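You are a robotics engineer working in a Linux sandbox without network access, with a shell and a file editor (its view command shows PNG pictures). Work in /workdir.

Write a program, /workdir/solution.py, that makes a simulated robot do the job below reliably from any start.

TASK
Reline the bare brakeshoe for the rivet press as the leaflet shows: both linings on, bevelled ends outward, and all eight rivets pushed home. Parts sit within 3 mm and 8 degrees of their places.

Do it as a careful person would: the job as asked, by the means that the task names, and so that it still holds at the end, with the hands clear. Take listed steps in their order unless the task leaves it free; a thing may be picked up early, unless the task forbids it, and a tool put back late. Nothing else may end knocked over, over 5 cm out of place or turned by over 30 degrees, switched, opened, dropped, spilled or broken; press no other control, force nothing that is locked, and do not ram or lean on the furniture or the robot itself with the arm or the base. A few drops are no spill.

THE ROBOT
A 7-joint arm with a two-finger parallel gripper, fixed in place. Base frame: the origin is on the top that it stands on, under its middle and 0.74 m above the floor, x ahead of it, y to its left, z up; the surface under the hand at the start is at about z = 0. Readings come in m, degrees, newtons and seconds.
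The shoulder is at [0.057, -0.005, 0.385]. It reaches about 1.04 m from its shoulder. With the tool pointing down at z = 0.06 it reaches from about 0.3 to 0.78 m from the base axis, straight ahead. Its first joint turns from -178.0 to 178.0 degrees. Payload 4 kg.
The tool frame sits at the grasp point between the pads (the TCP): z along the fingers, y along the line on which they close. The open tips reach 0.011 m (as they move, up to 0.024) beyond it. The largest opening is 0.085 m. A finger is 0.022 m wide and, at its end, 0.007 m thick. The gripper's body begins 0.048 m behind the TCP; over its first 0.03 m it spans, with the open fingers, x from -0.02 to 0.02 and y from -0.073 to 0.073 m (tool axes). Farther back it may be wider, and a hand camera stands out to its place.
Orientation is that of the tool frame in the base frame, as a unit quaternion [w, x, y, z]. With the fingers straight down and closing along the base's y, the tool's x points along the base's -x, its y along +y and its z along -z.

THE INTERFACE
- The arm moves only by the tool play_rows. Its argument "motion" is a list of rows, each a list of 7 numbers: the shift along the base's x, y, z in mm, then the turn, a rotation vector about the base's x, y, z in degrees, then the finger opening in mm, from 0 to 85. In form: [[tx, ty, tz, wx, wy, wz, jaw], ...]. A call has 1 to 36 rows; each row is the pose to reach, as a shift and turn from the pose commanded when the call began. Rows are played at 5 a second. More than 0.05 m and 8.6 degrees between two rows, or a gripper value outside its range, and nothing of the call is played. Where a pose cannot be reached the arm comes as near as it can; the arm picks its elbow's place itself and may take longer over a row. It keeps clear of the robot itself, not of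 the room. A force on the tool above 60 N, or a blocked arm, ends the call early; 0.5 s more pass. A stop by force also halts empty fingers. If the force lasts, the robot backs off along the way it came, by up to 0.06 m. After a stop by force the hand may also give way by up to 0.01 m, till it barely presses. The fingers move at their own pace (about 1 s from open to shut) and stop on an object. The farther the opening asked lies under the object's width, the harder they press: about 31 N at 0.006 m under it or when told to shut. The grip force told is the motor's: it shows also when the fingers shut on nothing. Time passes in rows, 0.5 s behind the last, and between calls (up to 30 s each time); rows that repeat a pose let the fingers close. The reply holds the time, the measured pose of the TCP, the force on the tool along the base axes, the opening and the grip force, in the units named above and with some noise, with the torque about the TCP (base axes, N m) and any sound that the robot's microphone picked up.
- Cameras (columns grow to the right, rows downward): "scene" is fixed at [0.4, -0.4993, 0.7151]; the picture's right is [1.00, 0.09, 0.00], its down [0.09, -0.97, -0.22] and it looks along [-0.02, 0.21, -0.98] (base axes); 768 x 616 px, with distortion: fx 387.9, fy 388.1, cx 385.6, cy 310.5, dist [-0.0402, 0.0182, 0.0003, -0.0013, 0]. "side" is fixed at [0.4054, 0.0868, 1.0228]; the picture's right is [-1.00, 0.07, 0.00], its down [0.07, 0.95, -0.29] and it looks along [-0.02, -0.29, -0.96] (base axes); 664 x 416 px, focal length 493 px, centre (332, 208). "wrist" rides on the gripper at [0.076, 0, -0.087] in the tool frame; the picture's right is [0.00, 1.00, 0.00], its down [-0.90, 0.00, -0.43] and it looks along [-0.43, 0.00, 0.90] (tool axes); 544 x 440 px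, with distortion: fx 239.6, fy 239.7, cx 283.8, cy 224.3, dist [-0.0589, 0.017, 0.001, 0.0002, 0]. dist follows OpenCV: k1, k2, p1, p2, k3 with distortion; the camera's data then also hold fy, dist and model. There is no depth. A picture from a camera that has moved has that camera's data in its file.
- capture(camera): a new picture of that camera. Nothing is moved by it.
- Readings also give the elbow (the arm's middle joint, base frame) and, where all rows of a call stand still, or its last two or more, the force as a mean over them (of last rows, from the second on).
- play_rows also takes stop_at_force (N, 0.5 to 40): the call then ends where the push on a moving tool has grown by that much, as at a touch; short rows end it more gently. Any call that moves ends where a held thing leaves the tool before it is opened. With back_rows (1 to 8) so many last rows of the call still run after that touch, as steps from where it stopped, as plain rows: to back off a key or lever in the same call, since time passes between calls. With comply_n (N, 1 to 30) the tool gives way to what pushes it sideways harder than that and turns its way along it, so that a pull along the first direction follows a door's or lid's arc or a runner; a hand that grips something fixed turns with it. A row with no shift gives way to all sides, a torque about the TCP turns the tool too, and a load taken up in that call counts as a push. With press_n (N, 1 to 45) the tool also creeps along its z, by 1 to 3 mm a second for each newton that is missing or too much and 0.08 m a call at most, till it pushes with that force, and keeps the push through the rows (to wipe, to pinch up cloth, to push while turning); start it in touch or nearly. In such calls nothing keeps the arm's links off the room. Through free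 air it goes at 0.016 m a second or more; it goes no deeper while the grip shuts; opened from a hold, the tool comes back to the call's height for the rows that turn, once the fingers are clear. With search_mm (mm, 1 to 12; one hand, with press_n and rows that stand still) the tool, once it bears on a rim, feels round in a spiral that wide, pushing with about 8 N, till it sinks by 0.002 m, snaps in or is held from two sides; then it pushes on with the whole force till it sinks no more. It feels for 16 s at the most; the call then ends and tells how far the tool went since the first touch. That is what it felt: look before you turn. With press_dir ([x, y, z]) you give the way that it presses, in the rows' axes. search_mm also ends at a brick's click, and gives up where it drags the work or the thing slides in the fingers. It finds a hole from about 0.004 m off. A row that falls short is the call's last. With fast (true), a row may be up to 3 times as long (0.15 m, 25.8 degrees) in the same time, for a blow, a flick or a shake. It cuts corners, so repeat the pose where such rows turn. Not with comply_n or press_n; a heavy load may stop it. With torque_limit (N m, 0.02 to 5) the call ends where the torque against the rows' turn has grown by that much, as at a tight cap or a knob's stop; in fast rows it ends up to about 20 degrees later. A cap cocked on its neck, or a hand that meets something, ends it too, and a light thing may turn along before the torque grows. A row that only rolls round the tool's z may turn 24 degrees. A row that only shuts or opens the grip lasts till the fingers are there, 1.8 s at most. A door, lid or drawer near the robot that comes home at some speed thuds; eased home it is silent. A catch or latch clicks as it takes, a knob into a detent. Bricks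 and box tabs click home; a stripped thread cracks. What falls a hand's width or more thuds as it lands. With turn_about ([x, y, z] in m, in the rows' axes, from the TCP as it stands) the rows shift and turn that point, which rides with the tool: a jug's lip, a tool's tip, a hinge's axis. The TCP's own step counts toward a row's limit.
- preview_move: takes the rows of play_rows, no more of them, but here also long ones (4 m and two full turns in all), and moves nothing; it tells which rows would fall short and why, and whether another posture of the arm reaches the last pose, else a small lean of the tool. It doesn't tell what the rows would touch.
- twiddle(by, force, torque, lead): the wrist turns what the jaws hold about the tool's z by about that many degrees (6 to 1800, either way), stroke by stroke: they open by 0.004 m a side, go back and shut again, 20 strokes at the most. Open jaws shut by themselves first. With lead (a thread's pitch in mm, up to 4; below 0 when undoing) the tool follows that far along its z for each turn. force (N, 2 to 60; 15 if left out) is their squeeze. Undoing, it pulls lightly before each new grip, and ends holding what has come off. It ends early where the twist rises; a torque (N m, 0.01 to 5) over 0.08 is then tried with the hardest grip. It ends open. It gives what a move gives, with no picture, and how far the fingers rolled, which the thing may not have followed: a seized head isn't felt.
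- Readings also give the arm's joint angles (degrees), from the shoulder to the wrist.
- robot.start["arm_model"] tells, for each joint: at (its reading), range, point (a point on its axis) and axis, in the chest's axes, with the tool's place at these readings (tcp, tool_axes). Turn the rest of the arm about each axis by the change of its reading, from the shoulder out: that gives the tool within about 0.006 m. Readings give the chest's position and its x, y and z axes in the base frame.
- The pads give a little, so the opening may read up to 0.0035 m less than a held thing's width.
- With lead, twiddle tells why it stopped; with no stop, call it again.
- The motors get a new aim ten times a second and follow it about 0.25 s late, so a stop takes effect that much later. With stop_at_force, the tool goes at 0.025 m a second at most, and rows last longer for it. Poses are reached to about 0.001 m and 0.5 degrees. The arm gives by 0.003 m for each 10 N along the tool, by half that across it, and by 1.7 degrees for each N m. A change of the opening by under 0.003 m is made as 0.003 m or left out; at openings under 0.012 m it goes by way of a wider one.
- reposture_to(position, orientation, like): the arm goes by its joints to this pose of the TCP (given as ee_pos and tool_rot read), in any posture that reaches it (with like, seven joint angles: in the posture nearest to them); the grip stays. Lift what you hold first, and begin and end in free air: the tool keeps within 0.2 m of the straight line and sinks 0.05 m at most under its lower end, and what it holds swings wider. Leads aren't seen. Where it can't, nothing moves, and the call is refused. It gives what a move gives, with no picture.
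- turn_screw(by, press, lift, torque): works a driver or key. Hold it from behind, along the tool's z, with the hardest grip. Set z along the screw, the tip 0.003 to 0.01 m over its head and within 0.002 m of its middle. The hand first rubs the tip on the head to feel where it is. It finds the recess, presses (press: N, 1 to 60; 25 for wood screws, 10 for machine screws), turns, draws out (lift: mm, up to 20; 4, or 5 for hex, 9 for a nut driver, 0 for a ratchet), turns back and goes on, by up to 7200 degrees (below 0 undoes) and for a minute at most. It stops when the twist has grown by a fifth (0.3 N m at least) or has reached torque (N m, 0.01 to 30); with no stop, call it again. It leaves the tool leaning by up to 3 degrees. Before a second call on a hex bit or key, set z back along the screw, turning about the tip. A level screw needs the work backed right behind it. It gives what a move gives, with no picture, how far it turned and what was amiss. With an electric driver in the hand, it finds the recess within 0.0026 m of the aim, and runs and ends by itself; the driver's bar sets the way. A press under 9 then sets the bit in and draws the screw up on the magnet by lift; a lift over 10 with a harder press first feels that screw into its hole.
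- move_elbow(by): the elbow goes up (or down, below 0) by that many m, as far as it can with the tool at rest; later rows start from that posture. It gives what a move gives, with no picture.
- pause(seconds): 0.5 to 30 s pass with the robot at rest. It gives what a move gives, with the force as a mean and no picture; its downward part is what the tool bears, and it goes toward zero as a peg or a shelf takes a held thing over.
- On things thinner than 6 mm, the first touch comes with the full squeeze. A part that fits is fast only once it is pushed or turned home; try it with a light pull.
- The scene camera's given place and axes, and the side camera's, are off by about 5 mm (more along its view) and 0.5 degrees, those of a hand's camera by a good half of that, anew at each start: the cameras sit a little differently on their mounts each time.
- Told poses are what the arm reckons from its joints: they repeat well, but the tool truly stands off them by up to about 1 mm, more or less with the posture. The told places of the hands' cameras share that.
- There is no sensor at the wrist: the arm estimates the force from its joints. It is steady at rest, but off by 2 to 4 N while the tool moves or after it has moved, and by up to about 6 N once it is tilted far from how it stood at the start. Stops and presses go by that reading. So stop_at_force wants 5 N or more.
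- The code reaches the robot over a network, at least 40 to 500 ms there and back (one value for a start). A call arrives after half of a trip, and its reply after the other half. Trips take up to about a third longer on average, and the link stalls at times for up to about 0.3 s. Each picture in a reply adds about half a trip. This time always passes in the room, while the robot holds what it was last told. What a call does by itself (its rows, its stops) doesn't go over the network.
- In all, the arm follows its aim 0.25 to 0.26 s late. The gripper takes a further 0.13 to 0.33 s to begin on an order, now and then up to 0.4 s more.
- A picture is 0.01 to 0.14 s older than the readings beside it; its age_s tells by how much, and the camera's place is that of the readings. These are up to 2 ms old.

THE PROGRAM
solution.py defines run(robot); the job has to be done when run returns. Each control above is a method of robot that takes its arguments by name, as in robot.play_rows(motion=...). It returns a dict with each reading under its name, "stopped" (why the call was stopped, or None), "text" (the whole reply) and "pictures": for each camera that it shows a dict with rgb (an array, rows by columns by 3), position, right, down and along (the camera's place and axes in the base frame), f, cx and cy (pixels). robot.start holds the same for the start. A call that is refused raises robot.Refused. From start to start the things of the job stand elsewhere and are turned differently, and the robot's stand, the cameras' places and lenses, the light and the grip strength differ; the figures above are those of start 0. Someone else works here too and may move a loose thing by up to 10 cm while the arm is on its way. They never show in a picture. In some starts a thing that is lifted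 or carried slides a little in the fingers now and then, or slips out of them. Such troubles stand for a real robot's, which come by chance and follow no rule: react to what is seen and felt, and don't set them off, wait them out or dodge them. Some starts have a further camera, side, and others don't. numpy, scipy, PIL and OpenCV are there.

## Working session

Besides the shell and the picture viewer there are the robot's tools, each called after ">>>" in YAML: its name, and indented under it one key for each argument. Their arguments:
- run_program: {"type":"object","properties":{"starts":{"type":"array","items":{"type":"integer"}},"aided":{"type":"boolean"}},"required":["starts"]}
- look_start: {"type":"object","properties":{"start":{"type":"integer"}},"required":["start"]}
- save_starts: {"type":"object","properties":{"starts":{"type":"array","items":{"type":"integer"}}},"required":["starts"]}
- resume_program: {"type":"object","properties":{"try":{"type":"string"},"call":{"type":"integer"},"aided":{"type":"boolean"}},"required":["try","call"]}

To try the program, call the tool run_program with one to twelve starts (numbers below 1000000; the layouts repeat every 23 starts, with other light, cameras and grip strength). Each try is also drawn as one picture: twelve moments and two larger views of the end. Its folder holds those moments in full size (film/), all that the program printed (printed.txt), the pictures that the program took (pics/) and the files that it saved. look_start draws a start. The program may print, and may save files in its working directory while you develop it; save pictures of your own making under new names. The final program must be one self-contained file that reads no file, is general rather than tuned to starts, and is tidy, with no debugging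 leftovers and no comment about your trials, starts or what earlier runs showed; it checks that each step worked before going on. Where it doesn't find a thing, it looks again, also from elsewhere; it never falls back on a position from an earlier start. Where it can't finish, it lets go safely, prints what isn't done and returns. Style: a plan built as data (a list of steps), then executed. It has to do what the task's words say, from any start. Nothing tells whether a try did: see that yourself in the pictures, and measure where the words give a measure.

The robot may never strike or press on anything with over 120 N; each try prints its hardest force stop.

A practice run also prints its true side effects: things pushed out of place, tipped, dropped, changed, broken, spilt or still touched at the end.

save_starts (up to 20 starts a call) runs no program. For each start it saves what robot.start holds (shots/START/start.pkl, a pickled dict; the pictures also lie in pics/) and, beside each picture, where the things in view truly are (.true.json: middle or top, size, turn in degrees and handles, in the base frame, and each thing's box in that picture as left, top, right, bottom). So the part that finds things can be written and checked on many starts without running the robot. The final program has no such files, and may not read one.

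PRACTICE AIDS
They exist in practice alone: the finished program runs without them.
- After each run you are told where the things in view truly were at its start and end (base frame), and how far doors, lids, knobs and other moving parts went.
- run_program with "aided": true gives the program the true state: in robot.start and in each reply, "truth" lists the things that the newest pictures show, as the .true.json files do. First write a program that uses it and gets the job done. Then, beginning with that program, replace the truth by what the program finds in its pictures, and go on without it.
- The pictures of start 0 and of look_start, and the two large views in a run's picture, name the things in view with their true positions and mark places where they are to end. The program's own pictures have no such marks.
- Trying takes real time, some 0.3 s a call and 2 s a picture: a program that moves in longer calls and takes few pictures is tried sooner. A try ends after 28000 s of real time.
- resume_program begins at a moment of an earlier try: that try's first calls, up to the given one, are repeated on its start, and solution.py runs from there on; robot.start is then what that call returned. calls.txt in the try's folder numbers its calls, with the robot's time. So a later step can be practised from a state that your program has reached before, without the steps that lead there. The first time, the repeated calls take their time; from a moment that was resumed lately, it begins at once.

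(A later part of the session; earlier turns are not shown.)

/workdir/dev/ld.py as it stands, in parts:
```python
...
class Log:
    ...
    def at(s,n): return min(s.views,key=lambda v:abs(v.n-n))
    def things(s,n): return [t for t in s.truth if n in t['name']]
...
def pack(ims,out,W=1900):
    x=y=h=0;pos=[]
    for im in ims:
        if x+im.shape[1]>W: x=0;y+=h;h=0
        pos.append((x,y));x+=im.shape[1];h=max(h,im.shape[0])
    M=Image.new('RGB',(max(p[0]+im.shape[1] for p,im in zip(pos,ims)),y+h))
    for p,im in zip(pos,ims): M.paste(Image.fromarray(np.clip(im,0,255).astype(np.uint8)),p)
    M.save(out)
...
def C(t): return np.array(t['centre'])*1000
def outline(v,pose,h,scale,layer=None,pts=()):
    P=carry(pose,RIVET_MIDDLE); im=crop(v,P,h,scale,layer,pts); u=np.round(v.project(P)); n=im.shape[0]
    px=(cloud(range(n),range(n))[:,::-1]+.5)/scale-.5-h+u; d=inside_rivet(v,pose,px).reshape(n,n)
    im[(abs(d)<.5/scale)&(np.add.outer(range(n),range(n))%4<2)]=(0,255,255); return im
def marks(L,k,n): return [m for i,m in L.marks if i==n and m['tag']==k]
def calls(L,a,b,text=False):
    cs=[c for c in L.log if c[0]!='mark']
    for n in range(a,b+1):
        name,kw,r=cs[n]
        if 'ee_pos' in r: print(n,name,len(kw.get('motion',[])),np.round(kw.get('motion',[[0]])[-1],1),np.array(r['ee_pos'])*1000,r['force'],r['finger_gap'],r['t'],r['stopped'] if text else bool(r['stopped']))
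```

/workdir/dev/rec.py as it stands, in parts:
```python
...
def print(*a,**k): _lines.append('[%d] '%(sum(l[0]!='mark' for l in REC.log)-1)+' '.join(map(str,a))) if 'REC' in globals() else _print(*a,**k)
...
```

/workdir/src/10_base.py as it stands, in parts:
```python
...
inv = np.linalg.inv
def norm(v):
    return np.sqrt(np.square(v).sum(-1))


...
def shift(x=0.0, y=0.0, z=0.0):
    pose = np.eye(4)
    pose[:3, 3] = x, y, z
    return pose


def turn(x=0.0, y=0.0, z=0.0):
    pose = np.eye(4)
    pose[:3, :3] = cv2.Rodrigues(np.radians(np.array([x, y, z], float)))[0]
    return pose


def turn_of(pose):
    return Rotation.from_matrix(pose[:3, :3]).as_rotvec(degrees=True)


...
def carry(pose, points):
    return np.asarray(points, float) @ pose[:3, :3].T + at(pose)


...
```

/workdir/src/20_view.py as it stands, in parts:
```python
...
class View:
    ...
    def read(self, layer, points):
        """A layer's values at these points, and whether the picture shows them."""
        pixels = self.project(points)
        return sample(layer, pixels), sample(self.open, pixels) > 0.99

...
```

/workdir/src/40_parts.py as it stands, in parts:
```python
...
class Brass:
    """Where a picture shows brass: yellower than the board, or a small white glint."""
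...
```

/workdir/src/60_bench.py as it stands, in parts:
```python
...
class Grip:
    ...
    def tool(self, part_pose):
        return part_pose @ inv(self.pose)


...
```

>>> run_program:
  starts: [0,2,3,8]
  aided: true

```text
start 0: the program ran to its end; ended at 434 s after 293 calls; force stops 0; side effects: none; picture: runs/011_start0/film.png
truly, at the start (base frame, m): brake lining middle [0.614, -0.159, 0.017], turned -129.0 degrees; lining rivet middle [0.674, -0.388, 0.024], turned 78.0 degrees; lining rivet middle [0.67, -0.344, 0.024], turned 144.0 degrees; lining rivet middle [0.636, -0.388, 0.024], turned 35.0 degrees; lining rivet middle [0.63, -0.417, 0.024], turned -113.0 degrees; brake lining middle [0.116, -0.23, 0.023], turned 180.0 degrees; lining rivet middle [0.083, -0.392, 0.024], turned -156.0 degrees; lining rivet middle [0.053, -0.421, 0.024], turned -154.0 degrees; lining rivet middle [0.03, -0.26, 0.024], turned -104.0 degrees; lining rivet middle [0.093, -0.327, 0.024], turned 99.0 degrees; bare brakeshoe middle [0.38, -0.265, 0.054], turned 180.0 degrees; lining board middle [0.38, -0.305, 0.011], turned 180.0 degrees; lining leaflet middle [0.402, -0.577, 0.133], turned 179.0 degrees
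truly, at the end (base frame, m): brake lining middle [0.443, -0.266, 0.081], turned 0.0 degrees; lining rivet middle [0.413, -0.28, 0.088], turned -168.0 degrees; lining rivet middle [0.413, -0.25, 0.088], turned -79.0 degrees; lining rivet middle [0.469, -0.25, 0.065], turned 167.0 degrees; lining rivet middle [0.469, -0.28, 0.065], turned 39.0 degrees; brake lining middle [0.317, -0.265, 0.081], turned -180.0 degrees; lining rivet middle [0.291, -0.25, 0.064], turned -39.0 degrees; lining rivet middle [0.348, -0.25, 0.088], turned -12.0 degrees; lining rivet middle [0.347, -0.28, 0.088], turned 66.0 degrees; lining rivet middle [0.291, -0.28, 0.064], turned -140.0 degrees; bare brakeshoe middle [0.38, -0.265, 0.054], turned 180.0 degrees; lining board middle [0.38, -0.305, 0.011], turned 180.0 degrees; lining leaflet middle [0.402, -0.577, 0.133], turned 179.0 degrees

start 2: the program ran to its end; ended at 769 s after 566 calls; force stops 0; side effects: none; picture: runs/011_start2/film.png
truly, at the start (base frame, m): brake lining middle [0.185, 0.515, 0.017], turned 14.0 degrees; lining rivet middle [0.402, 0.624, 0.024], turned -171.0 degrees; lining rivet middle [0.295, 0.539, 0.024], turned 26.0 degrees; lining rivet middle [0.313, 0.592, 0.024], turned -179.0 degrees; lining rivet middle [0.395, 0.53, 0.024], turned -176.0 degrees; brake lining middle [0.23, 0.016, 0.023], turned -90.0 degrees; lining rivet middle [0.409, 0.025, 0.024], turned 31.0 degrees; lining rivet middle [0.309, -0.041, 0.024], turned -135.0 degrees; lining rivet middle [0.404, -0.067, 0.024], turned -178.0 degrees; lining rivet middle [0.337, 0.055, 0.017], turned -81.0 degrees; lining leaflet middle [0.559, 0.271, 0.133], turned -90.0 degrees; bare brakeshoe middle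 [0.265, 0.28, 0.054], turned -90.0 degrees; lining board middle [0.305, 0.28, 0.011], turned -90.0 degrees
truly, at the end (base frame, m): brake lining middle [0.266, 0.343, 0.081], turned 90.0 degrees; lining rivet middle [0.28, 0.313, 0.088], turned 169.0 degrees; lining rivet middle [0.25, 0.313, 0.088], turned -147.0 degrees; lining rivet middle [0.25, 0.369, 0.065], turned 9.0 degrees; lining rivet middle [0.28, 0.369, 0.065], turned -171.0 degrees; brake lining middle [0.265, 0.217, 0.081], turned -90.0 degrees; lining rivet middle [0.25, 0.19, 0.065], turned 66.0 degrees; lining rivet middle [0.28, 0.247, 0.088], turned 56.0 degrees; lining rivet middle [0.377, 0.209, 0.024], turned -134.0 degrees; lining rivet middle [0.337, 0.055, 0.017], turned -81.0 degrees; lining leaflet middle [0.559, 0.271, 0.133], turned -90.0 degrees; bare brakeshoe middle [0.265, 0.28, 0.054], turned -90.0 degrees; lining board middle [0.305, 0.28, 0.011], turned -90.0 degrees

start 3: the program ran to its end; ended at 434 s after 347 calls; force stops 0; side effects: none; picture: runs/011_start3/film.png
truly, at the start (base frame, m): brake lining middle [0.241, 0.513, 0.023], turned -104.0 degrees; lining rivet middle [0.416, 0.54, 0.024], turned -63.0 degrees; lining rivet middle [0.442, 0.502, 0.024], turned -139.0 degrees; lining rivet middle [0.378, 0.613, 0.024], turned 180.0 degrees; lining rivet middle [0.343, 0.649, 0.012], turned 94.0 degrees; brake lining middle [0.23, 0.016, 0.023], turned -90.0 degrees; lining rivet middle [0.458, -0.02, 0.005], turned 53.0 degrees; lining rivet middle [0.45, 0.015, 0.012], turned 4.0 degrees; lining rivet middle [0.334, 0.007, 0.024], turned -137.0 degrees; lining rivet middle [0.324, -0.053, 0.024], turned 19.0 degrees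; lining leaflet middle [0.582, 0.293, 0.133], turned -90.0 degrees; bare brakeshoe middle [0.265, 0.28, 0.054], turned -90.0 degrees; lining board middle [0.305, 0.28, 0.011], turned -90.0 degrees
truly, at the end (base frame, m): brake lining middle [0.266, 0.343, 0.081], turned 90.0 degrees; lining rivet middle [0.416, 0.54, 0.024], turned -63.0 degrees; lining rivet middle [0.376, 0.278, 0.024], turned -56.0 degrees; lining rivet middle [0.378, 0.613, 0.024], turned 180.0 degrees; lining rivet middle [0.343, 0.649, 0.012], turned 94.0 degrees; brake lining middle [0.376, 0.141, 0.023], turned -90.0 degrees; lining rivet middle [0.458, -0.02, 0.005], turned 53.0 degrees; lining rivet middle [0.45, 0.015, 0.012], turned 4.0 degrees; lining rivet middle [0.334, 0.007, 0.024], turned -137.0 degrees; lining rivet middle [0.324, -0.053, 0.024], turned 18.0 degrees; lining leaflet middle [0.582, 0.293, 0.133], turned -90.0 degrees; bare brakeshoe middle [0.265, 0.28, 0.054], turned -90.0 degrees; lining board middle [0.305, 0.28, 0.011], turned -90.0 degrees

start 8: the program ran to its end; ended at 656 s after 568 calls; force stops 0; side effects: none; picture: runs/011_start8/film.png
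truly, at the start (base frame, m): brake lining middle [0.213, 0.626, 0.023], turned 30.0 degrees; lining rivet middle [0.401, 0.619, 0.024], turned -51.0 degrees; lining rivet middle [0.305, 0.68, 0.024], turned 93.0 degrees; lining rivet middle [0.443, 0.663, 0.024], turned 85.0 degrees; lining rivet middle [0.351, 0.669, 0.024], turned 58.0 degrees; brake lining middle [0.236, 0.098, 0.023], turned 93.0 degrees; lining rivet middle [0.387, 0.067, 0.024], turned 99.0 degrees; lining rivet middle [0.454, 0.019, 0.012], turned -20.0 degrees; lining rivet middle [0.363, -0.016, 0.024], turned 150.0 degrees; lining rivet middle [0.319, -0.002, 0.024], turned 149.0 degrees; bare brakeshoe middle [0.265, 0.33, 0.054], turned -90.0 degrees
truly, at the end (base frame, m): brake lining middle [0.264, 0.393, 0.081], turned 90.0 degrees; lining rivet middle [0.378, 0.332, 0.024], turned 81.0 degrees; lining rivet middle [0.25, 0.363, 0.088], turned -55.0 degrees; lining rivet middle [0.443, 0.663, 0.024], turned 85.0 degrees; lining rivet middle [0.351, 0.669, 0.024], turned 58.0 degrees; brake lining middle [0.263, 0.441, 0.066], turned 90.0 degrees; lining rivet middle [0.387, 0.067, 0.024], turned 99.0 degrees; lining rivet middle [0.454, 0.019, 0.012], turned -20.0 degrees; lining rivet middle [0.363, -0.016, 0.024], turned 150.0 degrees; lining rivet middle [0.319, -0.002, 0.024], turned 149.0 degrees; bare brakeshoe middle [0.265, 0.33, 0.054], turned -90.0 degrees
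```

```bash
cd /workdir; for s in 0 2 3 8; do echo "--- $s"; grep -v -E '>|== STEP' runs/011_start$s/notes.txt | cut -c1-220; done; grep -E 'insert_rivet>touch|refit_held>fit_rivet|brass_in|push_rivet>touch|misfit|confirm_shoe' runs/011_start0/notes.txt | cut -c1-120
```

```text
--- 0
[293] The shoe is relined.
--- 2
[225] insert rivet 3 right: the rivet is not where it was
[294] insert rivet 3 right: the rivet can't be placed as it is held
[399]   !! preview_move None None ['would fall short: row 26, 27 (row 26: joint 7 at its end (1 is at the shoulder); short by 0.002 m and 8.0 degrees; another posture of the arm reaches the last pose)']
[400] insert rivet 3 right: it found no way there; nothing moved
[484] insert rivet 3 right: the rivet can't be placed as it is held
[553]   !! preview_move None None ['would fall short: row 23, 24, 25 (row 23: joint 7 at its end (1 is at the shoulder); short by 0.001 m and 4.0 degrees; another posture of the arm reaches the last pose)']
[554] insert rivet 3 right: it found no way there; nothing moved
[564] Not done: insert rivet 3 right, push rivet 3 right, insert rivet 4 right, push rivet 4 right, check side right, check side left
--- 3
[91] insert rivet 1 left: the lining is not where it was
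[157] lay lining left: the lining does not lie on its holes
[192]   !! play_rows 235.2 stopped in row 17: the held thing left the tool; the commanded pose is now the measured one []
[192] lay lining left: stopped in row 17: the held thing left the tool; the commanded pose is now the measured one
[229] lay lining left: the lining has shifted in the fingers
[296] lay lining left: the lining does not lie on its holes
[344] lay lining left: the lining does not lie on its holes
[347] Not done: lay lining left, insert rivet 1 left, push rivet 1 left, insert rivet 2 left, push rivet 2 left, insert rivet 3 left, push rivet 3 left, insert rivet 4 left, push rivet 4 left, lay lining right, insert ri
--- 8
[66] lay lining left: the lining does not lie on its holes
[107] insert rivet 1 left: the lining is not where it was
[147]   !! preview_move None None ['would fall short: row 26, 27, 28 (row 26: joint 6, 7 at its end (1 is at the shoulder); short by 0.003 m and 9.0 degrees; another posture of the arm reaches the last pose)']
[174] lay lining left: the lining does not lie on its holes
[321] lay lining left: no lining is within reach
[336]   !! preview_move None None ["would fall short: row 9, 10, 11, 12, 13, 14, 15, 16, 17, 18, 19, 20, 21, 22, 23, 24, 25, 26, 27, 28 (row 9: the arm would meet the robot's body; short by 0.028 m and 7.0 degrees; anoth
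[337] lay lining left: it found no way there; nothing moved
[396] insert rivet 2 left: the arm fell short
[560] lay lining left: no lining is within reach
[562]   !! preview_move None None ["would fall short: row 5, 6, 7, 8, 9, 10, 11, 12, 13, 14, 15, 16, 17, 18, 19, 20, 21, 22, 23 (row 5: the arm would meet the robot's body; short by 0.005 m and 4.0 degrees; another postu
[565]   !! play_rows 648.8 None ["out of reach, approached as far as the arm can: row 4 (row 4: the arm would meet the robot's body; short by 0.008 m and 0.0 degrees)"]
[567] Not done: lay lining left, insert rivet 1 left, push rivet 1 left, insert rivet 2 left, push rivet 2 left, insert rivet 3 left, push rivet 3 left, insert rivet 4 left, push rivet 4 left, lay lining right, insert ri
[53] confirm_shoe>fit_edges [ 0.4  0.1 -0. ] [ 0. -0. -0.] sup 0.82
[66] confirm_shoe>fit_edges [ 0.4 -0.4  0. ] [ 0.  -0.  -0.1] sup 0.71
[66] check_side>misfit 0.89 1.93
[66] check_bores>brass_in_bore 0.01
[66] check_bores>brass_in_bore 0.0
[66] check_bores>brass_in_bore 0.0
[66] check_bores>brass_in_bore 0.01
[77] refit_held>fit_rivet [ 1.2 -0.6 -0. ] [-0.5 -1.5  0. ] gain 431 sup 0.93
[79] insert_rivet>touch True left 7.0
[82] refit_held>fit_rivet [ 0.2  0.1 -0. ] [-0.3  0.7  0. ] gain 440 sup 0.95
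[84] insert_rivet>touch False left 0.1
[89] push_rivet>touch True left 11.1
[92] check_bores>brass_in_bore 1.0
[104] refit_held>fit_rivet [ 3.  -0.2 -0. ] [0.  3.8 0. ] gain 382 sup 0.84
[106] insert_rivet>touch False left 0.1
[111] push_rivet>touch True left 10.7
[114] check_bores>brass_in_bore 1.0
[126] refit_held>fit_rivet [ 2.3 -0.6 -0. ] [-0.7  0.5  0. ] gain 424 sup 0.93
[128] insert_rivet>touch True left 6.3
[131] refit_held>fit_rivet [ 0.2  0.1 -0. ] [-0.4  0.9  0. ] gain 428 sup 0.94
[133] insert_rivet>touch True left 2.1
[138] push_rivet>touch True left 11.3
[141] check_bores>brass_in_bore 1.0
[153] refit_held>fit_rivet [ 2.2 -0.4 -0. ] [-0.2  1.1  0. ] gain 437 sup 0.96
[155] insert_rivet>touch False left 0.2
[160] push_rivet>touch True left 10.5
[163] check_bores>brass_in_bore 1.0
[173] confirm_shoe>fit_edges [0.1 0.2 0. ] [ 0.  -0.  -0.1] sup 0.86
[186] confirm_shoe>fit_edges [-0.2 -0.6 -0. ] [ 0.  0. -0.] sup 0.64
[186] check_side>misfit 0.68 2.14
[186] check_bores>brass_in_bore 0.0
[186] check_bores>brass_in_bore 0.01
[186] check_bores>brass_in_bore 0.01
[186] check_bores>brass_in_bore 0.0
[197] refit_held>fit_rivet [ 0.  -0.2 -0. ] [ 0.2 -2.  -0. ] gain 416 sup 0.91
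[199] insert_rivet>touch False left 0.1
[204] push_rivet>touch True left 11.5
[207] check_bores>brass_in_bore 1.0
[217] refit_held>fit_rivet [ 1.3 -0.1 -0. ] [0.4 1.2 0. ] gain 412 sup 0.88
[219] insert_rivet>touch False left 0.2
[224] push_rivet>touch True left 11.1
[227] check_bores>brass_in_bore 1.0
[237] refit_held>fit_rivet [ 0.5 -0.  -0. ] [0.7 0.1 0. ] gain 427 sup 0.96
[239] insert_rivet>touch True left 7.9
[242] refit_held>fit_rivet [ 0.  -0.1 -0. ] [0.3 0.2 0. ] gain 414 sup 0.96
[244] insert_rivet>touch True left 7.7
[247] refit_held>fit_rivet [ 0.1 -0.  -0. ] [ 0.2 -0.   0. ] gain 418 sup 0.96
[249] insert_rivet>touch False left 0.1
[254] push_rivet>touch True left 11.1
[257] check_bores>brass_in_bore 1.0
[267] refit_held>fit_rivet [ 0.7  0.  -0. ] [0.9 0.9 0. ] gain 420 sup 0.90
[269] insert_rivet>touch False left 0.0
[274] push_rivet>touch True left 11.0
[277] check_bores>brass_in_bore 1.0
[283] confirm_shoe>fit_edges [-0.2 -0.5  0. ] [0.  0.  0.1] sup 0.57
[283] check_side>misfit 0.58 1.81
[283] check_bores>brass_in_bore 1.0
[283] check_bores>brass_in_bore 1.0
[283] check_bores>brass_in_bore 1.0
[283] check_bores>brass_in_bore 1.0
[289] confirm_shoe>fit_edges [ 0.9 -0.3 -0. ] [ 0.  -0.   0.1] sup 0.60
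[289] check_side>misfit 1.05 2.18
[289] check_bores>brass_in_bore 1.0
[289] check_bores>brass_in_bore 0.98
[289] check_bores>brass_in_bore 1.0
[289] check_bores>brass_in_bore 0.99
```

```bash
cd /workdir && cat > dev/n.sh <<'EOF'
# n.sh RUN START FROM TO
awk -v a=$3 -v b=$4 '{n=substr($1,2)+0; if(n>=a&&n<=b)print}' /workdir/runs/$1_start$2/notes.txt | grep -v -E 'brass_in_bore' | sed -E 's/ +/ /g; s/\[ /[/g; s/ \]/]/g; s/-?0\.([] ])/0\1/g' | cut -c1-${5:-170}
EOF
sh dev/n.sh 011 2 27 40 260; sh dev/n.sh 011 2 220 400
```

```text
[31] find_parts>survey [295 60]: l[264 -35 38]0 r[223 80 21]79 r[256 143 37]1 r[347 139 37]0 r[322 44 38]1
[31] == STEP find parts left t=31
[222] confirm_lining>fit_edges [-0.2 0.6 -0.1] [0 0 0.1] sup 0.91
[222] == STEP insert rivet 3 right t=294
[222] fetch>choose rivet at [347.4 138.6 36.9] tilt 1 cost 1.0 lam 22 w12 stop None j [-20 53. 0 106. 0 41. -28.]
[225] refit>fit_rivet [1.4 0 0] [0 0 0] gain -384 sup -1.00
[225] insert rivet 3 right: the rivet is not where it was
[232] check_side>fit_lining [-0.4 -1. 1.5] [-0.3 -0.4 0.1] sup 0.79 lead 0.21
[232] confirm_shoe>fit_edges [0.7 0.6 0] [0 0 0.3] sup 0.69
[232] check_side>misfit 0.95 2.02
[238] check_side>fit_lining [-0.4 0.3 2.2] [0 -0.6 0] sup 0.81 lead 0.18
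[238] confirm_shoe>fit_edges [0.4 0.3 0] [0 0 -0.1] sup 0.65
[238] check_side>misfit 1.13 2.25
[250] recover>survey [349. 80]: r[281 142 21]82 r[222 80 19]81
[250] == STEP insert rivet 3 right t=322
[250] fetch>choose rivet at [281.3 142.4 20.6] tilt 82 cost 9.6 lam 37 w12 stop (array([-0.1, 112. , 33.5]), np.float64(0.0)) j [-36. 64. 0 114. 0 46. 118.]
[254] refit>fit_rivet [0 0.9 1.7] [-0.9 0 0] gain 316 sup 1.00
[256] pick_up>touch True left 3.1
[258] pick_up>grip 0 gap 12.0
[263] refit_held>fit_rivet [1.1 0 0] [-0.7 10.3 0] gain 269 sup 0.67
[265] refit_held>fit_rivet [3.2 0.1 -0.1] [-0.5 3. 0] gain 265 sup 0.70
[267] lower>touch True left 9.7
[282] put_down>survey [0 82.]: r[22 114 19]80 r[222 80 19]81
[282] fetch>choose rivet at [22.3 113.5 19.1] tilt 81 cost 9.9 lam 36 w12 stop (array([-0.1, 112. , 33.5]), np.float64(0.0)) j [5. 64. 0 123. 0 -46. 89.]
[285] refit>fit_rivet [0 0.5 1.5] [-1. 0 0] gain 307 sup 0.95
[287] pick_up>touch True left 2.7
[289] pick_up>grip 0 gap 12.0
[294] refit_held>fit_rivet [-1.5 0.1 -0.1] [-0.4 14.8 0] gain 283 sup 0.71
[294] insert rivet 3 right: the rivet can't be placed as it is held
[299] free_hand>touch True left 16.9
[307] check_side>fit_lining [-0.7 -1.6 1.7] [0 -0.4 0.2] sup 0.79 lead 0.20
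[307] confirm_shoe>fit_edges [0.5 0.4 0] [0 0 0.1] sup 0.49
[307] check_side>misfit 1.39 2.07
[313] check_side>fit_lining [0.2 0.4 2.3] [0.1 -0.5 -0.1] sup 0.81 lead 0.18
[313] confirm_shoe>fit_edges [0.6 0.5 0] [0 0 0.1] sup 0.62
[313] check_side>misfit 0.89 2.28
[325] recover>survey [17. 80]: l[-1 1 107]0 r[8 111 19]81 r[222 80 19]81
[325] == STEP insert rivet 3 right t=426
[325] fetch>choose rivet at [8.2 111.1 18.7] tilt 82 cost 11.3 lam 37 w12 stop (array([-0.1, 112. , 33.5]), np.float64(0.0)) j [8. 65. 0 127. 0 -48. 82.]
[328] refit>fit_rivet [0 0.6 0.3] [-1.4 0 0] gain 308 sup 0.98
[330] pick_up>touch True left 3.1
[332] pick_up>grip 0 gap 12.0
[336] refit_held>fit_rivet [0 0.1 0] [-0.1 9.4 0] gain 229 sup 0.55
[338] refit_held>fit_rivet [0.9 0 -0.1] [-0.1 5.2 0] gain 238 sup 0.56
[340] lower>touch True left 9.2
[354] put_down>survey [0 82.]: r[-20 115 18]79 r[222 80 19]81
[354] fetch>choose rivet at [-19.6 114.5 17.6] tilt 80 cost 12.3 lam 35 w12 stop (array([-0.1, 112. , 33.5]), np.float64(0.0)) j [56. 77. 0 58. 0 87. -154.]
[358] refit>fit_rivet [0 0.5 -0.9] [-0.5 0 0] gain 255 sup 0.81
[360] pick_up>touch True left 4.4
[362] pick_up>grip 0 gap 12.5
[367] refit_held>fit_rivet [3.2 0 0] [-1.1 12.5 0] gain 241 sup 0.61
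[370] refit_held>fit_rivet [2.5 0 0] [-0.3 0.1 0] gain 262 sup 0.67
[372] lower>touch True left 9.1
[387] put_down>survey [0 82.]: r[26 111 19]80 r[222 80 19]81
[387] fetch>choose rivet at [25.5 111.3 18.8] tilt 81 cost 10.1 lam 36 w12 stop (array([-0.1, 112. , 33.5]), np.float64(0.0)) j [5. 65. 0 128. 0 -48. 83.]
[390] refit>fit_rivet [0 0.5 1.2] [-1. 0 0] gain 311 sup 0.97
[392] pick_up>touch True left 3.1
[394] pick_up>grip 0 gap 12.0
[398] refit_held>fit_rivet [1. 0.2 0] [0 11.6 0] gain 244 sup 0.60
[399] !! preview_move None None ['would fall short: row 26, 27 (row 26: joint 7 at its end (1 is at the shoulder); short by 0.002 m and 8.0 degrees; another posture of th
[400] insert rivet 3 right: it found no way there; nothing moved
```

```bash
cd /workdir && sh dev/n.sh 011 3 0 230
```

```text
[0] == STEP find shoe t=0
[7] find_shoe>fit_edges [2.4 -0.7 -1.6] [0 -0.1 0.1] sup 0.88
[19] find_shoe>calibrate (array([265.3, 278.8, -0.6]), '[-2. 0.5 -0.7] [0.1 0.1 0.3]', '0.92')
[19] find_shoe>board_tint None
[19] == STEP find parts right t=18
[31] find_parts>survey [295 60]: l[264 -34 34]0 r[273 70 34]0 r[333 60 33]1 r[265 186 22]1 r[300 204 6]84
[31] == STEP find parts left t=31
[43] find_parts>survey [-295 60]: l[-233 -25 35]0 r[-260 150 34]0 r[-369 77 23]1 r[-333 112 34]0 r[-222 176 35]1 l[264 -34 34]0 r[273 70 34]0 r[333 60 33]1 r[265 186 22]1
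[43] == STEP lay lining left t=47
[43] fetch>choose lining at [-233.2 -24.6 35.2] tilt 1 cost 2.4 lam -0 w56 stop None j [70 58. 0 85. 0 38. 6.]
[46] refit>fit_edges [0.2 0.5 0.3] [0.5 0.3 0] sup 0.97
[48] pick_up>touch False left 0.0
[49] pick_up>grip 44 gap 55.9
[53] refit_held>fit_edges [-1.5 -0.9 -0.9] [0.2 0 0] sup 0.90
[53] confirm_shoe>fit_edges [-0.2 -0.6 0] [0 0 0] sup 0.83
[56] refit_held>fit_edges [-0.1 0 0] [0 -0.1 0] sup 0.94
[58] lower>touch True left 10.0
[66] check_side>fit_lining [-0.4 1.6 1.3] [0 -0.5 -0.1] sup 0.89 lead 0.24
[66] confirm_shoe>fit_edges [0.3 -0.4 0] [0 0 0.1] sup 0.73
[66] check_side>misfit 1.29 1.66
[66] == STEP insert rivet 1 left t=81
[66] fetch>choose rivet at [-222.1 176.2 34.9] tilt 1 cost 1.5 lam 22 w12 stop None j [43. 61. 0 80 0 33. -115.]
[69] refit>fit_rivet [0 -0.2 0] [0 0 0] gain 373 sup 0.98
[71] pick_up>touch False left 0.1
[72] pick_up>grip 0 gap 12.5
[76] refit_held>fit_rivet [0.5 -1. 0] [1.3 -1.2 0] gain 456 sup 0.94
[76] confirm_lining>fit_edges [0 -0.4 0.2] [0.1 0.3 0] sup 0.96
[78] insert_rivet>touch True left 3.4
[81] refit_held>fit_rivet [0.1 -0.1 0] [0.9 0 0] gain 462 sup 0.96
[81] confirm_lining>fit_edges [-0.3 1.3 0] [0.1 0.2 0.3] sup 0.97
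[83] insert_rivet>touch True left 2.9
[86] refit_held>fit_rivet [0.3 -0.1 0] [0.7 -0.9 0] gain 462 sup 0.96
[86] confirm_lining>fit_edges [0.3 0.6 0.1] [0 0.2 -0.1] sup 0.97
[88] insert_rivet>touch True left 2.8
[91] refit_held>fit_rivet [0 0 0] [0.2 0 0] gain 463 sup 0.97
[91] confirm_lining>fit_edges [-0.3 1.2 -0.4] [0 0.1 -0.1] sup 0.97
[91] insert rivet 1 left: the lining is not where it was
[95] free_hand>touch True left 15.5
[103] check_side>fit_lining [-0.6 4.7 1.] [0 -0.5 -0.2] sup 0.85 lead 0.24
[103] confirm_shoe>fit_edges [0.4 -0.3 0] [0 0 0.1] sup 0.75
[103] check_side>misfit 4.44 1.49
[110] check_side>fit_lining [-2.6 -1.3 -6.8] [-6.2 -2.4 179.1] sup 0.42 lead 0.08
[110] confirm_shoe>fit_edges [-0.1 -0.1 0] [0 0 0] sup 0.65
[110] check_side>misfit 72.59 22.31
[122] recover>survey [-43. -18.]: l[-67 -5 92]22 r[2 111 34]0 r[-260 150 34]0 r[-369 77 23]1 r[-333 112 34]0 l[264 -34 34]0 r[273 70 34]0 r[333 60 33]1 r[265 186 22]1 r[3
[134] recover>survey [2. 80]: l[-67 -5 92]22 r[2 111 35]1 r[-260 150 34]0 r[-369 77 23]1 r[-333 112 34]0 l[264 -34 34]0 r[273 70 34]0 r[333 60 33]1 r[265 186 22]1 r[300 2
[134] == STEP lay lining left t=160
[134] fetch>choose lining at [-67. -4.7 92.] tilt 22 cost 1.5 lam -0 w56 stop None j [67. 52. 0 93. 0 56. 23.]
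[137] refit>fit_edges [0.5 -0.1 1.1] [-0.4 0.1 0] sup 0.91
[139] pick_up>touch False left 0.1
[140] pick_up>grip 44 gap 55.9
[144] refit_held>fit_edges [1.6 0.9 -0.6] [0.3 0 0] sup 0.87
[144] confirm_shoe>fit_edges [0.8 0.7 0] [0 0 0.1] sup 0.82
[147] refit_held>fit_edges [0 0 -0.1] [0.1 0.1 0] sup 0.82
[149] lower>touch True left 10.6
[157] check_side>fit_lining [-0.2 -1.5 1.6] [0.1 -0.5 -0.1] sup 0.89 lead 0.26
[157] confirm_shoe>fit_edges [0 -0.3 0] [0 0 0.1] sup 0.72
[157] check_side>misfit 2.00 1.88
[157] lay lining left: the lining does not lie on its holes
[164] check_side>fit_lining [-0.3 -1.4 1.4] [-0.1 -0.5 -0.1] sup 0.90 lead 0.26
[164] confirm_shoe>fit_edges [-0.1 -0.3 0] [0 0 0.1] sup 0.75
[164] check_side>misfit 1.99 1.58
[170] check_side>fit_lining [-2.9 -1.2 -6.9] [-6.9 -2.1 178.7] sup 0.39 lead 0.07
[170] confirm_shoe>fit_edges [-0.1 0.2 0] [0 0 -0.1] sup 0.63
[170] check_side>misfit 72.73 22.73
[182] recover>survey [-16. -19.]: r[2 111 34]0 r[-260 150 34]0 r[-369 77 23]1 r[-333 112 34]0 l[264 -34 34]0 r[273 70 34]0 r[333 60 33]1 r[265 186 22]1 r[300 204 6]84
[182] == STEP lay lining left t=213
[182] fetch>choose lining at [263.9 -34. 34.2] tilt 1 cost 5.0 lam -36 w56 stop None j [50 60 0 138. 0 25. -139.]
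[186] refit>fit_edges [0.1 -0.3 0.6] [0.3 -0.5 0] sup 0.93
[188] pick_up>touch False left 0.1
[189] pick_up>grip 44 gap 55.9
[192] !! play_rows 235.2 stopped in row 17: the held thing left the tool; the commanded pose is now the measured one []
[192] lay lining left: stopped in row 17: the held thing left the tool; the commanded pose is now the measured one
[199] check_side>fit_lining [-0.4 -1.3 1.9] [0.2 -0.4 -0.1] sup 0.91 lead 0.26
[199] confirm_shoe>fit_edges [0.5 -0.3 0.1] [0 0 0.1] sup 0.72
[199] check_side>misfit 1.90 2.27
[206] check_side>fit_lining [-2.2 -1.4 -5.7] [-4.6 0.4 178.9] sup 0.39 lead 0.03
[206] confirm_shoe>fit_edges [-0.1 0.2 0] [0 0 -0.1] sup 0.60
[206] check_side>misfit 72.86 20.28
[218] recover>survey [52. -66.]: l[82 -103 34]11 r[2 111 35]0 r[-260 150 34]0 r[-369 77 23]1 r[-333 112 34]0 r[273 70 34]0 r[333 60 33]1 r[265 186 22]1 r[300 204 6]84
[218] == STEP lay lining left t=262
[218] fetch>choose lining at [81.6 -103.5 34.1] tilt 12 cost 10.7 lam 36 w56 stop None j [32. 54. 0 142. 0 -22. -63.]
[222] refit>fit_edges [1.7 -0.5 -0.2] [0.4 0.3 0.1] sup 0.87
[224] pick_up>touch False left 0.1
[225] pick_up>grip 44 gap 55.9
[229] refit_held>fit_edges [4. 0.2 5.4] [0.4 2.9 -0.1] sup 0.26
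[229] refit_held>fit_edges [2.9 0.6 -1.] [0.6 -4.5 0.4] sup 0.27
[229] refit_held>fit_edges [0.5 0 2.5] [0.4 -0.7 0.1] sup 0.24
[229] refit_held>fit_edges [3.9 0.2 2.8] [0.1 -0.8 0] sup 0.49
[229] refit_held>fit_edges [1.5 -0.6 4.] [-0.5 2.9 -0.1] sup 0.15
[229] lay lining left: the lining has shifted in the fingers
```

```bash
cd /workdir && cat >> dev/ld.py <<'EOF'

def track(L,name,a=0,b=9999,least=0.5):
    "prints changes of truth positions in the true board frame"
    s=L.things('brakeshoe')[0]; B=inv(shift(*C(s)[:2])@turn(z=s['yaw'])); known=[]; cs=[c for c in L.log if c[0]!='mark']
    for n,(nm,kw,r) in enumerate(cs):
        for t in r.get('truth') or []:
            if name in t['name']:
                p=carry(B,C(t))
                if not any(norm(p-k)<least for k in known):
                    known.append(p)
                    if a<=n<=b: print(n,nm,t['name'],p.round(1),t.get('tilt'),t['yaw'])
def R(n,s): 
    L=Log('/workdir/runs/%03d_start%d'%(n,s)); L.tint=[m['tint'] for i,m in L.marks if m['tag']=='tint'][-1]; return L
def show(ims,W=1900):
    import os
    if os.path.exists('/workdir/view/a.png'): os.remove('/workdir/view/a.png')
    pack(ims,'/workdir/view/a.png',W)
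EOF
python - <<'EOF'
exec(open('dev/ld.py').read())
L=R(11,3); track(L,'brake lin',50,160); calls(L,55,60); calls(L,146,151)
for n in (56,147):
    m=marks(L,'lin',n)[0]; print(n,carry(m['pose'],(0,0,-10.5)),at(L.at(n).tool),at(inv(L.at(n).tool)@m['pose']))
L=R(11,2); track(L,'rivet',150,230,8); print(at(L.board),turn_of(turn(z=90)@L.board),at(inv(L.arm.told_mount)@L.arm.mount))
ims=[]
for n in (254,263,265,294,336,338,367,370,398):
    m=marks(L,'riv',n)[0]; v=L.at(n); ims.append(outline(v,m['pose'],34,5)); ims.append(outline(v,m['guess'],34,5,255*Brass(v,L.tint,False).share))
show(ims[:10],1730)
EOF
```

```text
50 play_rows brake lining [-232.  -24.   50.] 0 -104.0
52 play_rows brake lining [-60.  86. 134.] 23 90.0
54 preview_move brake lining [-60.  85. 134.] 23 90.0
55 play_rows brake lining [-68.  -2.  94.] 23 90.0
57 play_rows brake lining [-65.  -1.  88.] 23 90.0
58 play_rows brake lining [-63.  -1.  81.] 23 90.0
78 play_rows brake lining [-63.  -2.  81.] 23 90.0
79 play_rows brake lining [-63.  -3.  81.] 23 90.0
83 play_rows brake lining [-62.  -3.  82.] 22 90.0
88 play_rows brake lining [-63.  -4.  81.] 23 90.0
89 play_rows brake lining [-63.  -5.  81.] 23 90.0
141 play_rows brake lining [-62.  -4. 109.] 23 90.0
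142 preview_move brake lining [-62.  -5. 108.] 23 90.0
143 play_rows brake lining [-61. -85. 134.] 23 90.0
146 play_rows brake lining [-65.   2.  94.] 23 90.0
148 play_rows brake lining [-63.   2.  88.] 23 90.0
149 play_rows brake lining [-61.   2.  82.] 22 90.0
150 play_rows brake lining [-63.   1.  81.] 23 90.0
55 play_rows 5 [-86.7   8.2 -39.9   0.1  -0.1   0.1  44. ] [263.2 357.8 116.6] [-0.6, -0.5, -1.7] 0.0559 69.6 False
57 play_rows 1 [ 0.1 -2.5 -6.5 -0.1 -0.   0.  44. ] [264.4 355.5 109.9] [-2.8, -1.4, -2.5] 0.0559 70.5 False
58 play_rows 7 [ -0.1  -6.5 -15.7  -0.   -0.    0.   44. ] [264.1 353.  103.5] [-2.9, 1.9, 0.6] 0.0559 72.2 True
59 play_rows 2 [ 0.  0.  0. -0.  0. -0. 67.] [264.1 353.  103.4] [-3.0, 1.7, 0.2] 0.0673 74.0 False
60 play_rows 3 [ 0.  10.8 25.8 -0.   0.  -0.  67. ] [264.2 363.7 129.4] [-0.8, -0.9, 0.5] 0.0673 75.2 False
146 play_rows 5 [ 86.4   3.8 -39.2  -0.   -0.3   0.2  44. ] [267.3 354.1 117.1] [-3.0, 0.7, -0.6] 0.0559 175.0 False
148 play_rows 1 [-0.1 -2.7 -6.4  0.1 -0.1  0.  44. ] [266.8 351.9 110.8] [-1.4, 0.5, 0.3] 0.0559 176.0 False
149 play_rows 7 [ -0.   -6.5 -15.7   0.   -0.    0.   44. ] [266.9 349.7 104.9] [-1.4, 1.8, -0.3] 0.0559 177.8 True
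150 play_rows 2 [ 0.  0.  0. -0.  0. -0. 67.] [267.2 349.2 104.9] [-0.4, 2.1, 0.3] 0.0673 179.4 False
151 play_rows 3 [ 0.  10.8 25.8  0.  -0.  -0.  67. ] [266.8 360.8 131.2] [-1.7, 0.7, -0.8] 0.0673 180.6 False
56 [263.43 346.5   95.29] [262.56 356.97 116.68] [ 1.54 -0.95 13.27]
147 [267.24 345.37  95.68] [268.1  353.04 117.93] [ 1.56 -0.87 12.98]
150 play_rows lining rivet [-96. -14.  76.] 33 7.0
151 play_rows lining rivet [-89. -15.  65.] 34 9.0
188 play_rows lining rivet [321.  44.  51.] 0 -135.0
190 play_rows lining rivet [ 52.  16. 123.] 11 32.0
191 play_rows lining rivet [ 41.  14. 126.] 10 39.0
193 play_rows lining rivet [ 39.  15. 117.] 11 39.0
194 play_rows lining rivet [35. 15. 98.] 11 39.0
195 play_rows lining rivet [33. 15. 88.] 12 56.0
209 play_rows lining rivet [255. 143.  52.] 2 30.0
211 play_rows lining rivet [111. -15.  97.] 35 83.0
213 play_rows lining rivet [107. -15.  89.] 35 84.0
214 play_rows lining rivet [ 96. -15.  74.] 36 84.0
215 play_rows lining rivet [ 90. -15.  65.] 34 66.0
224 play_rows lining rivet [292. 144.  17.] 81 -177.0
226 play_rows lining rivet [272. 144.  17.] 81 -174.0
[264.74 280.07  -1.01] [0.05 0.39 0.16] [-0.57 -0.61  0.41]
```

View /workdir/view/a.png

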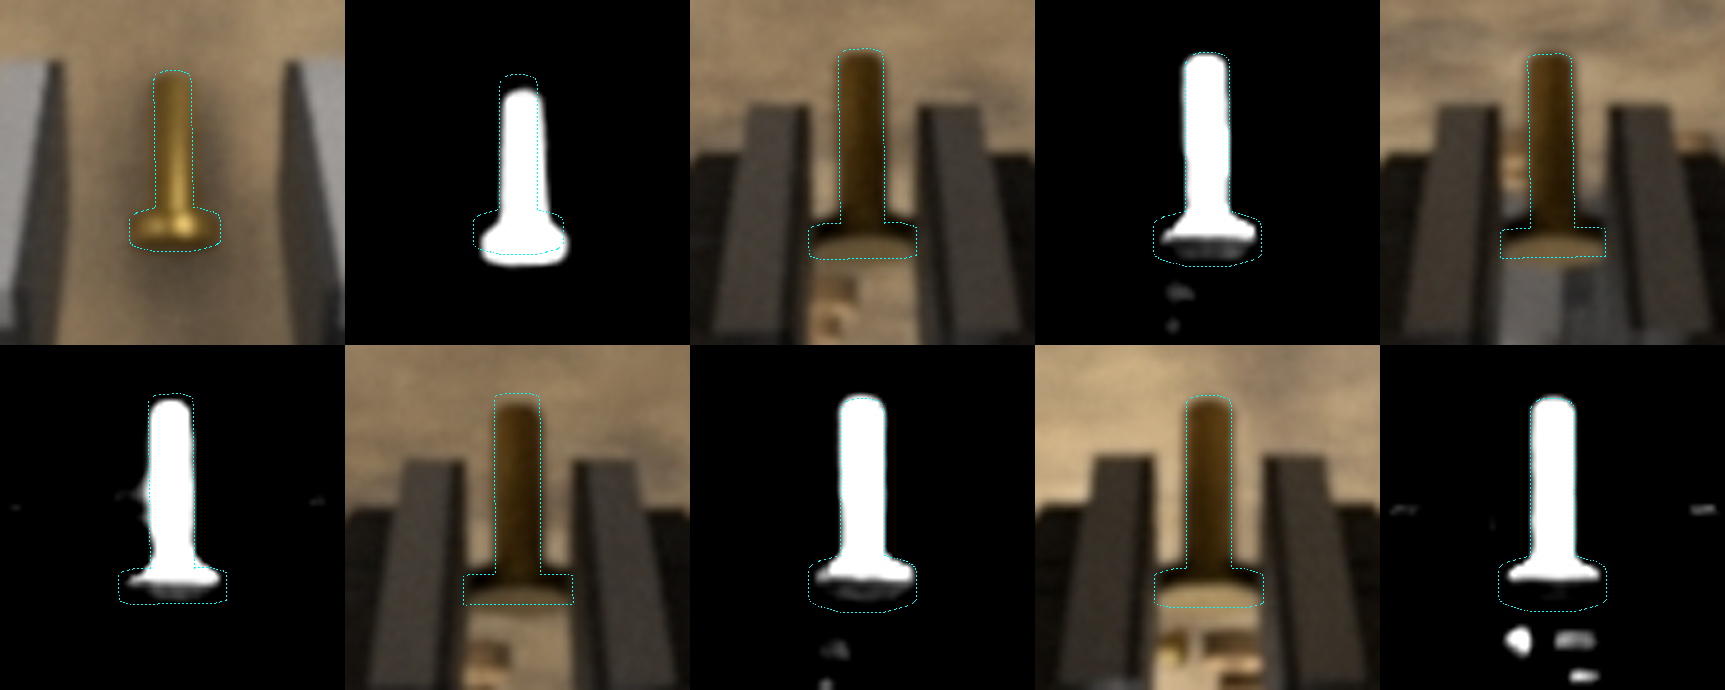

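```bash
cd /workdir && python - <<'EOF'
exec(open('dev/ld.py').read())
def P(r):
    w,x,y,z=r['tool_rot']; T=shift(*np.array(r['ee_pos'])*1000); T[:3,:3]=Rotation.from_quat([x,y,z,w]).as_matrix(); return T
for s in (3,0):
    L=R(11,s); cs=[c for c in L.log if c[0]!='mark']
    print({k:v for k,v in cs[56][2].get('pictures',{}).get('wrist',{}).items() if k!='png'})
    for v in L.views[3:24]:
        if v.tool is None: continue
        nm,kw,r=cs[v.n-1]
        if 'ee_pos' in r:
            m=np.array([[0]*7]+kw['motion']); print(v.n,at(v.tool)-at(P(r)),turn_of(v.tool@inv(P(r))),'last step',(m[-1]-m[-2])[:6].round(0),cs[v.n][2]['pictures']['wrist'].get('age_s'))
L=R(11,2); track(L,'rivet',255,270)
EOF
```

```text
{'position': array([0.26, 0.32, 0.23]), 'right': array([-1.,  0., -0.]), 'down': array([0.  , 1.  , 0.05]), 'along': array([ 0.  ,  0.05, -1.  ]), 'f': 239.6, 'cx': 283.8, 'cy': 224.3, 'fy': 239.7, 'dist': array([-0.06,  0.02,  0.  ,  0.  ,  0.  ]), 'model': 'radial', 'age_s': 0.027}
7 [ 0.8  -0.71 -0.05] [-0.16  0.01  0.01] last step [ 0.  0.  0.  0.  0. -0.] 0.027
10 [ 0.94 -1.56  0.23] [-0.1  -0.01 -0.11] last step [ 0.  0.  0. -0. -0.  0.] 0.046
13 [-0.3  -1.59  0.33] [-0.2   0.14 -0.03] last step [0. 0. 0. 0. 0. 0.] 0.033
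16 [-0.96 -1.29  0.38] [ 0.03  0.2  -0.11] last step [ 0.  0.  0. -0.  0.  0.] 0.031
19 [-0.4  -1.8   0.14] [-0.14  0.19 -0.11] last step [0. 0. 0. 0. 0. 0.] 0.036
22 [ 1.19 -1.4   0.1 ] [-0.19 -0.08 -0.03] last step [0. 0. 0. 0. 0. 0.] 0.034
25 [ 0.81 -1.35  0.2 ] [-0.13 -0.01 -0.13] last step [ 0.  0.  0. -0. -0.  0.] 0.048
28 [ 0.81 -1.26  0.58] [-0.19  0.   -0.02] last step [ 0.  0.  0. -0.  0. -0.] 0.043
31 [ 0.87 -0.34  0.25] [-0.06 -0.07 -0.07] last step [ 0.  0.  0.  0. -0. -0.] 0.041
34 [0.68 0.04 0.06] [ 0.05 -0.07 -0.05] last step [ 0.  0.  0. -0. -0. -0.] 0.027
37 [ 0.88 -0.53  0.39] [-0.03 -0.11 -0.08] last step [ 0.  0.  0. -0.  0. -0.] 0.034
40 [ 0.85 -0.78  0.38] [-0.06  0.06 -0.13] last step [0. 0. 0. 0. 0. 0.] 0.029
43 [ 0.34 -0.59  0.5 ] [-0.    0.01 -0.13] last step [ 0.  0.  0.  0.  0. -0.] 0.038
46 [ 1.01 -1.95  0.51] [-0.21 -0.03  0.03] last step [  0.   0. -35.   0.   0.   0.] 0.05
53 [-0.88 -0.53  0.11] [0.02 0.06 0.  ] last step [ 0.  0.  0.  0. -0.  0.] 0.034
56 [-0.64 -0.83  0.08] [ 0.01  0.09 -0.12] last step [-0. -0.  0.  0.  0.  0.] 0.027
63 [-0.5  -1.18  0.47] [-0.09  0.13  0.  ] last step [0. 0. 0. 0. 0. 0.] 0.032
66 [-0.75 -1.54  0.11] [-0.07  0.14 -0.16] last step [0. 0. 0. 0. 0. 0.] 0.019
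69 [-0.76 -1.23  0.51] [0.03 0.2  0.02] last step [ -0.  -0. -28.   0.   0.  -0.] 0.044
76 [-0.64 -1.2   0.43] [-0.09  0.11 -0.07] last step [0. 0. 0. 0. 0. 0.] 0.047
81 [-1.11 -1.5   0.34] [-0.03  0.25 -0.05] last step [ 0.  2.  9.  0.  0. -0.] 0.049
{'position': array([ 0.56, -0.27,  0.17]), 'right': array([ 0., -1.,  0.]), 'down': array([-0.67,  0.  ,  0.74]), 'along': array([-0.74, -0.  , -0.67]), 'f': 239.6, 'cx': 283.8, 'cy': 224.3, 'fy': 239.7, 'dist': array([-0.06,  0.02,  0.  ,  0.  ,  0.  ]), 'model': 'radial', 'age_s': 0.046}
7 [ 0.16 -0.47  0.  ] [-0.04 -0.07 -0.05] last step [0. 0. 0. 0. 0. 0.] 0.037
10 [ 1.25  0.18 -0.32] [ 0.05 -0.07 -0.  ] last step [-0.  0.  0.  0.  0.  0.] 0.038
13 [ 0.64 -0.85 -0.15] [-0.06 -0.1   0.  ] last step [ 0. -0.  0.  0.  0.  0.] 0.035
16 [ 0.41 -0.31 -0.09] [-0.03 -0.1   0.01] last step [ 0. -0.  0.  0.  0.  0.] 0.035
19 [ 0.78 -0.55  0.09] [-0.02 -0.13  0.03] last step [0. 0. 0. 0. 0. 0.] 0.036
22 [ 0.46 -0.31  0.03] [ 0.01  0.01 -0.04] last step [ 0.  0.  0. -0. -0. -0.] 0.035
25 [ 0.48 -0.13  0.24] [-0.09 -0.14 -0.06] last step [-0.  0.  0. -0.  0.  0.] 0.036
28 [ 0.79 -0.66  0.14] [-0.08 -0.07 -0.03] last step [0. 0. 0. 0. 0. 0.] 0.047
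31 [ 0.34 -0.14  0.45] [-0.09 -0.23 -0.06] last step [ 0.  0.  0. -0.  0. -0.] 0.03
34 [ 1.07 -0.49 -0.02] [-0.06 -0.09 -0.04] last step [ 0. -0.  0.  0.  0.  0.] 0.031
37 [ 1.07 -0.51 -0.08] [ 0.01 -0.01 -0.09] last step [0. 0. 0. 0. 0. 0.] 0.018
40 [ 0.74 -0.21  0.26] [ 0.09 -0.07 -0.05] last step [0. 0. 0. 0. 0. 0.] 0.019
43 [ 0.88 -0.26  0.25] [ 0.04 -0.16  0.02] last step [-0.  0. -0. -0.  0.  0.] 0.023
46 [ 0.51 -0.91  0.04] [ 0.   -0.   -0.06] last step [  0.   0. -20.  -0.   0.   0.] 0.021
53 [ 1.6   0.23 -0.52] [-0.05 -0.15 -0.03] last step [0. 0. 0. 0. 0. 0.] 0.024
56 [ 1.41  0.54 -0.24] [ 0.02 -0.02 -0.08] last step [0. 0. 0. 0. 0. 0.] 0.046
63 [ 1.8   0.04 -0.21] [ 0.15  0.01 -0.06] last step [0. 0. 0. 0. 0. 0.] 0.046
66 [1.32 0.74 0.01] [-0.01 -0.04  0.03] last step [ 0.  0.  0. -0. -0.  0.] 0.026
69 [ 0.59  0.9  -0.76] [ 0.02 -0.12 -0.03] last step [  0.   0. -27.  -0.   0.   0.] 0.047
77 [ 0.44 -0.37 -0.5 ] [ 0.03 -0.04  0.01] last step [ 0.  0.  0.  0. -0. -0.] 0.043
82 [ 0.15 -0.26  0.04] [ 0.06 -0.03  0.02] last step [ 1.  0.  4. -1. -0. -6.] 0.027
258 play_rows lining rivet [272. 145.  17.] 81 -173.0
259 play_rows lining rivet [272. 145.  45.] 81 -173.0
261 play_rows lining rivet [ 11. 113.  87.] 6 68.0
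262 play_rows lining rivet [  0. 111.  50.] 1 62.0
264 play_rows lining rivet [ -1. 112.  50.] 11 61.0
266 play_rows lining rivet [  2. 112.  31.] 14 61.0
267 play_rows lining rivet [  2. 112.  24.] 14 61.0
268 play_rows lining rivet [ 13. 113.  17.] 81 18.0
```

```bash
cd /workdir && cat > dev/t8.py <<'EOF'
exec(open('dev/ld.py').read())
def P(r):
    w,x,y,z=r['tool_rot']; T=shift(*np.array(r['ee_pos'])*1000); T[:3,:3]=Rotation.from_quat([x,y,z,w]).as_matrix(); return T
for s in (3,0,2,8):
    L=R(11,s); cs=[c for c in L.log if c[0]!='mark']; A=[];b=[];c=[];J=[]
    for v in L.views:
        if v.tool is None: continue
        nm,kw,r=cs[v.n-1]
        if 'ee_pos' in r: A.append(np.c_[np.eye(3),P(r)[:3,:3]]); b.append(at(v.tool)-at(P(r))); c.append(turn_of(v.tool@inv(P(r)))); J.append(v.n)
    A=np.vstack(A)
    for y in (b,c):
        y=np.concatenate(y); x=np.linalg.lstsq(A,y)[0]; print(s,x,'res',(y-A@x).reshape(-1,3).std(0),abs(y-A@x).max().round(2))
        if s==3 and y[0]==b[0][0]: print(np.c_[J,(y-A@x).reshape(-1,3)][:26].round(1).tolist())
EOF
python dev/t8.py
```

```text
3 [ 0.03 -1.   -0.03 -0.33  0.88 -0.32] res [0.23 0.2  0.19] 0.98
[[7.0, -0.1, -0.1, -0.2], [10.0, -0.0, -0.4, -0.0], [13.0, -0.0, 0.3, 0.0], [16.0, -0.1, -0.1, 0.0], [19.0, -0.0, 0.1, -0.0], [22.0, 0.2, -0.1, 0.1], [25.0, -0.0, 0.2, 0.2], [28.0, -0.0, 0.1, 0.2], [31.0, 0.2, -0.0, 0.0], [34.0, -0.0, 0.4, -0.1], [37.0, -0.0, 0.1, 0.4], [40.0, -0.0, -0.1, -0.0], [43.0, -0.4, 0.0, -0.1], [46.0, 0.2, -0.4, 0.2], [53.0, -0.0, 0.0, -0.0], [56.0, 0.2, -0.2, -0.1], [63.0, 0.3, -0.1, -0.1], [66.0, -0.1, 0.1, 0.0], [69.0, 0.1, -0.1, 0.1], [76.0, 0.2, 0.1, -0.0], [81.0, -0.3, -0.2, -0.1], [86.0, 0.1, 0.2, -0.1], [91.0, 0.3, -0.0, -0.1], [100.0, 0.1, -0.6, -0.2], [103.0, -0.2, -0.1, 0.1], [106.0, -0.3,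 0.1, 0.0]]
3 [-0.07  0.05  0.03 -0.07 -0.1   0.08] res [0.05 0.05 0.05] 0.15
0 [ 0.6   0.27 -0.22  0.77 -0.27 -0.07] res [0.25 0.3  0.49] 3.19
0 [ 0.01 -0.04  0.06  0.02  0.01  0.1 ] res [0.06 0.06 0.05] 0.27
2 [-0.1  -0.54 -0.11 -0.01  0.26  0.03] res [0.16 0.2  0.2 ] 0.68
2 [ 0.08 -0.    0.01  0.09 -0.03  0.01] res [0.05 0.05 0.06] 0.15
8 [-0.25  0.79 -0.05 -0.39 -0.78  0.  ] res [0.17 0.17 0.16] 0.61
8 [-0.01  0.01  0.04  0.04 -0.02  0.02] res [0.05 0.05 0.05] 0.13
```

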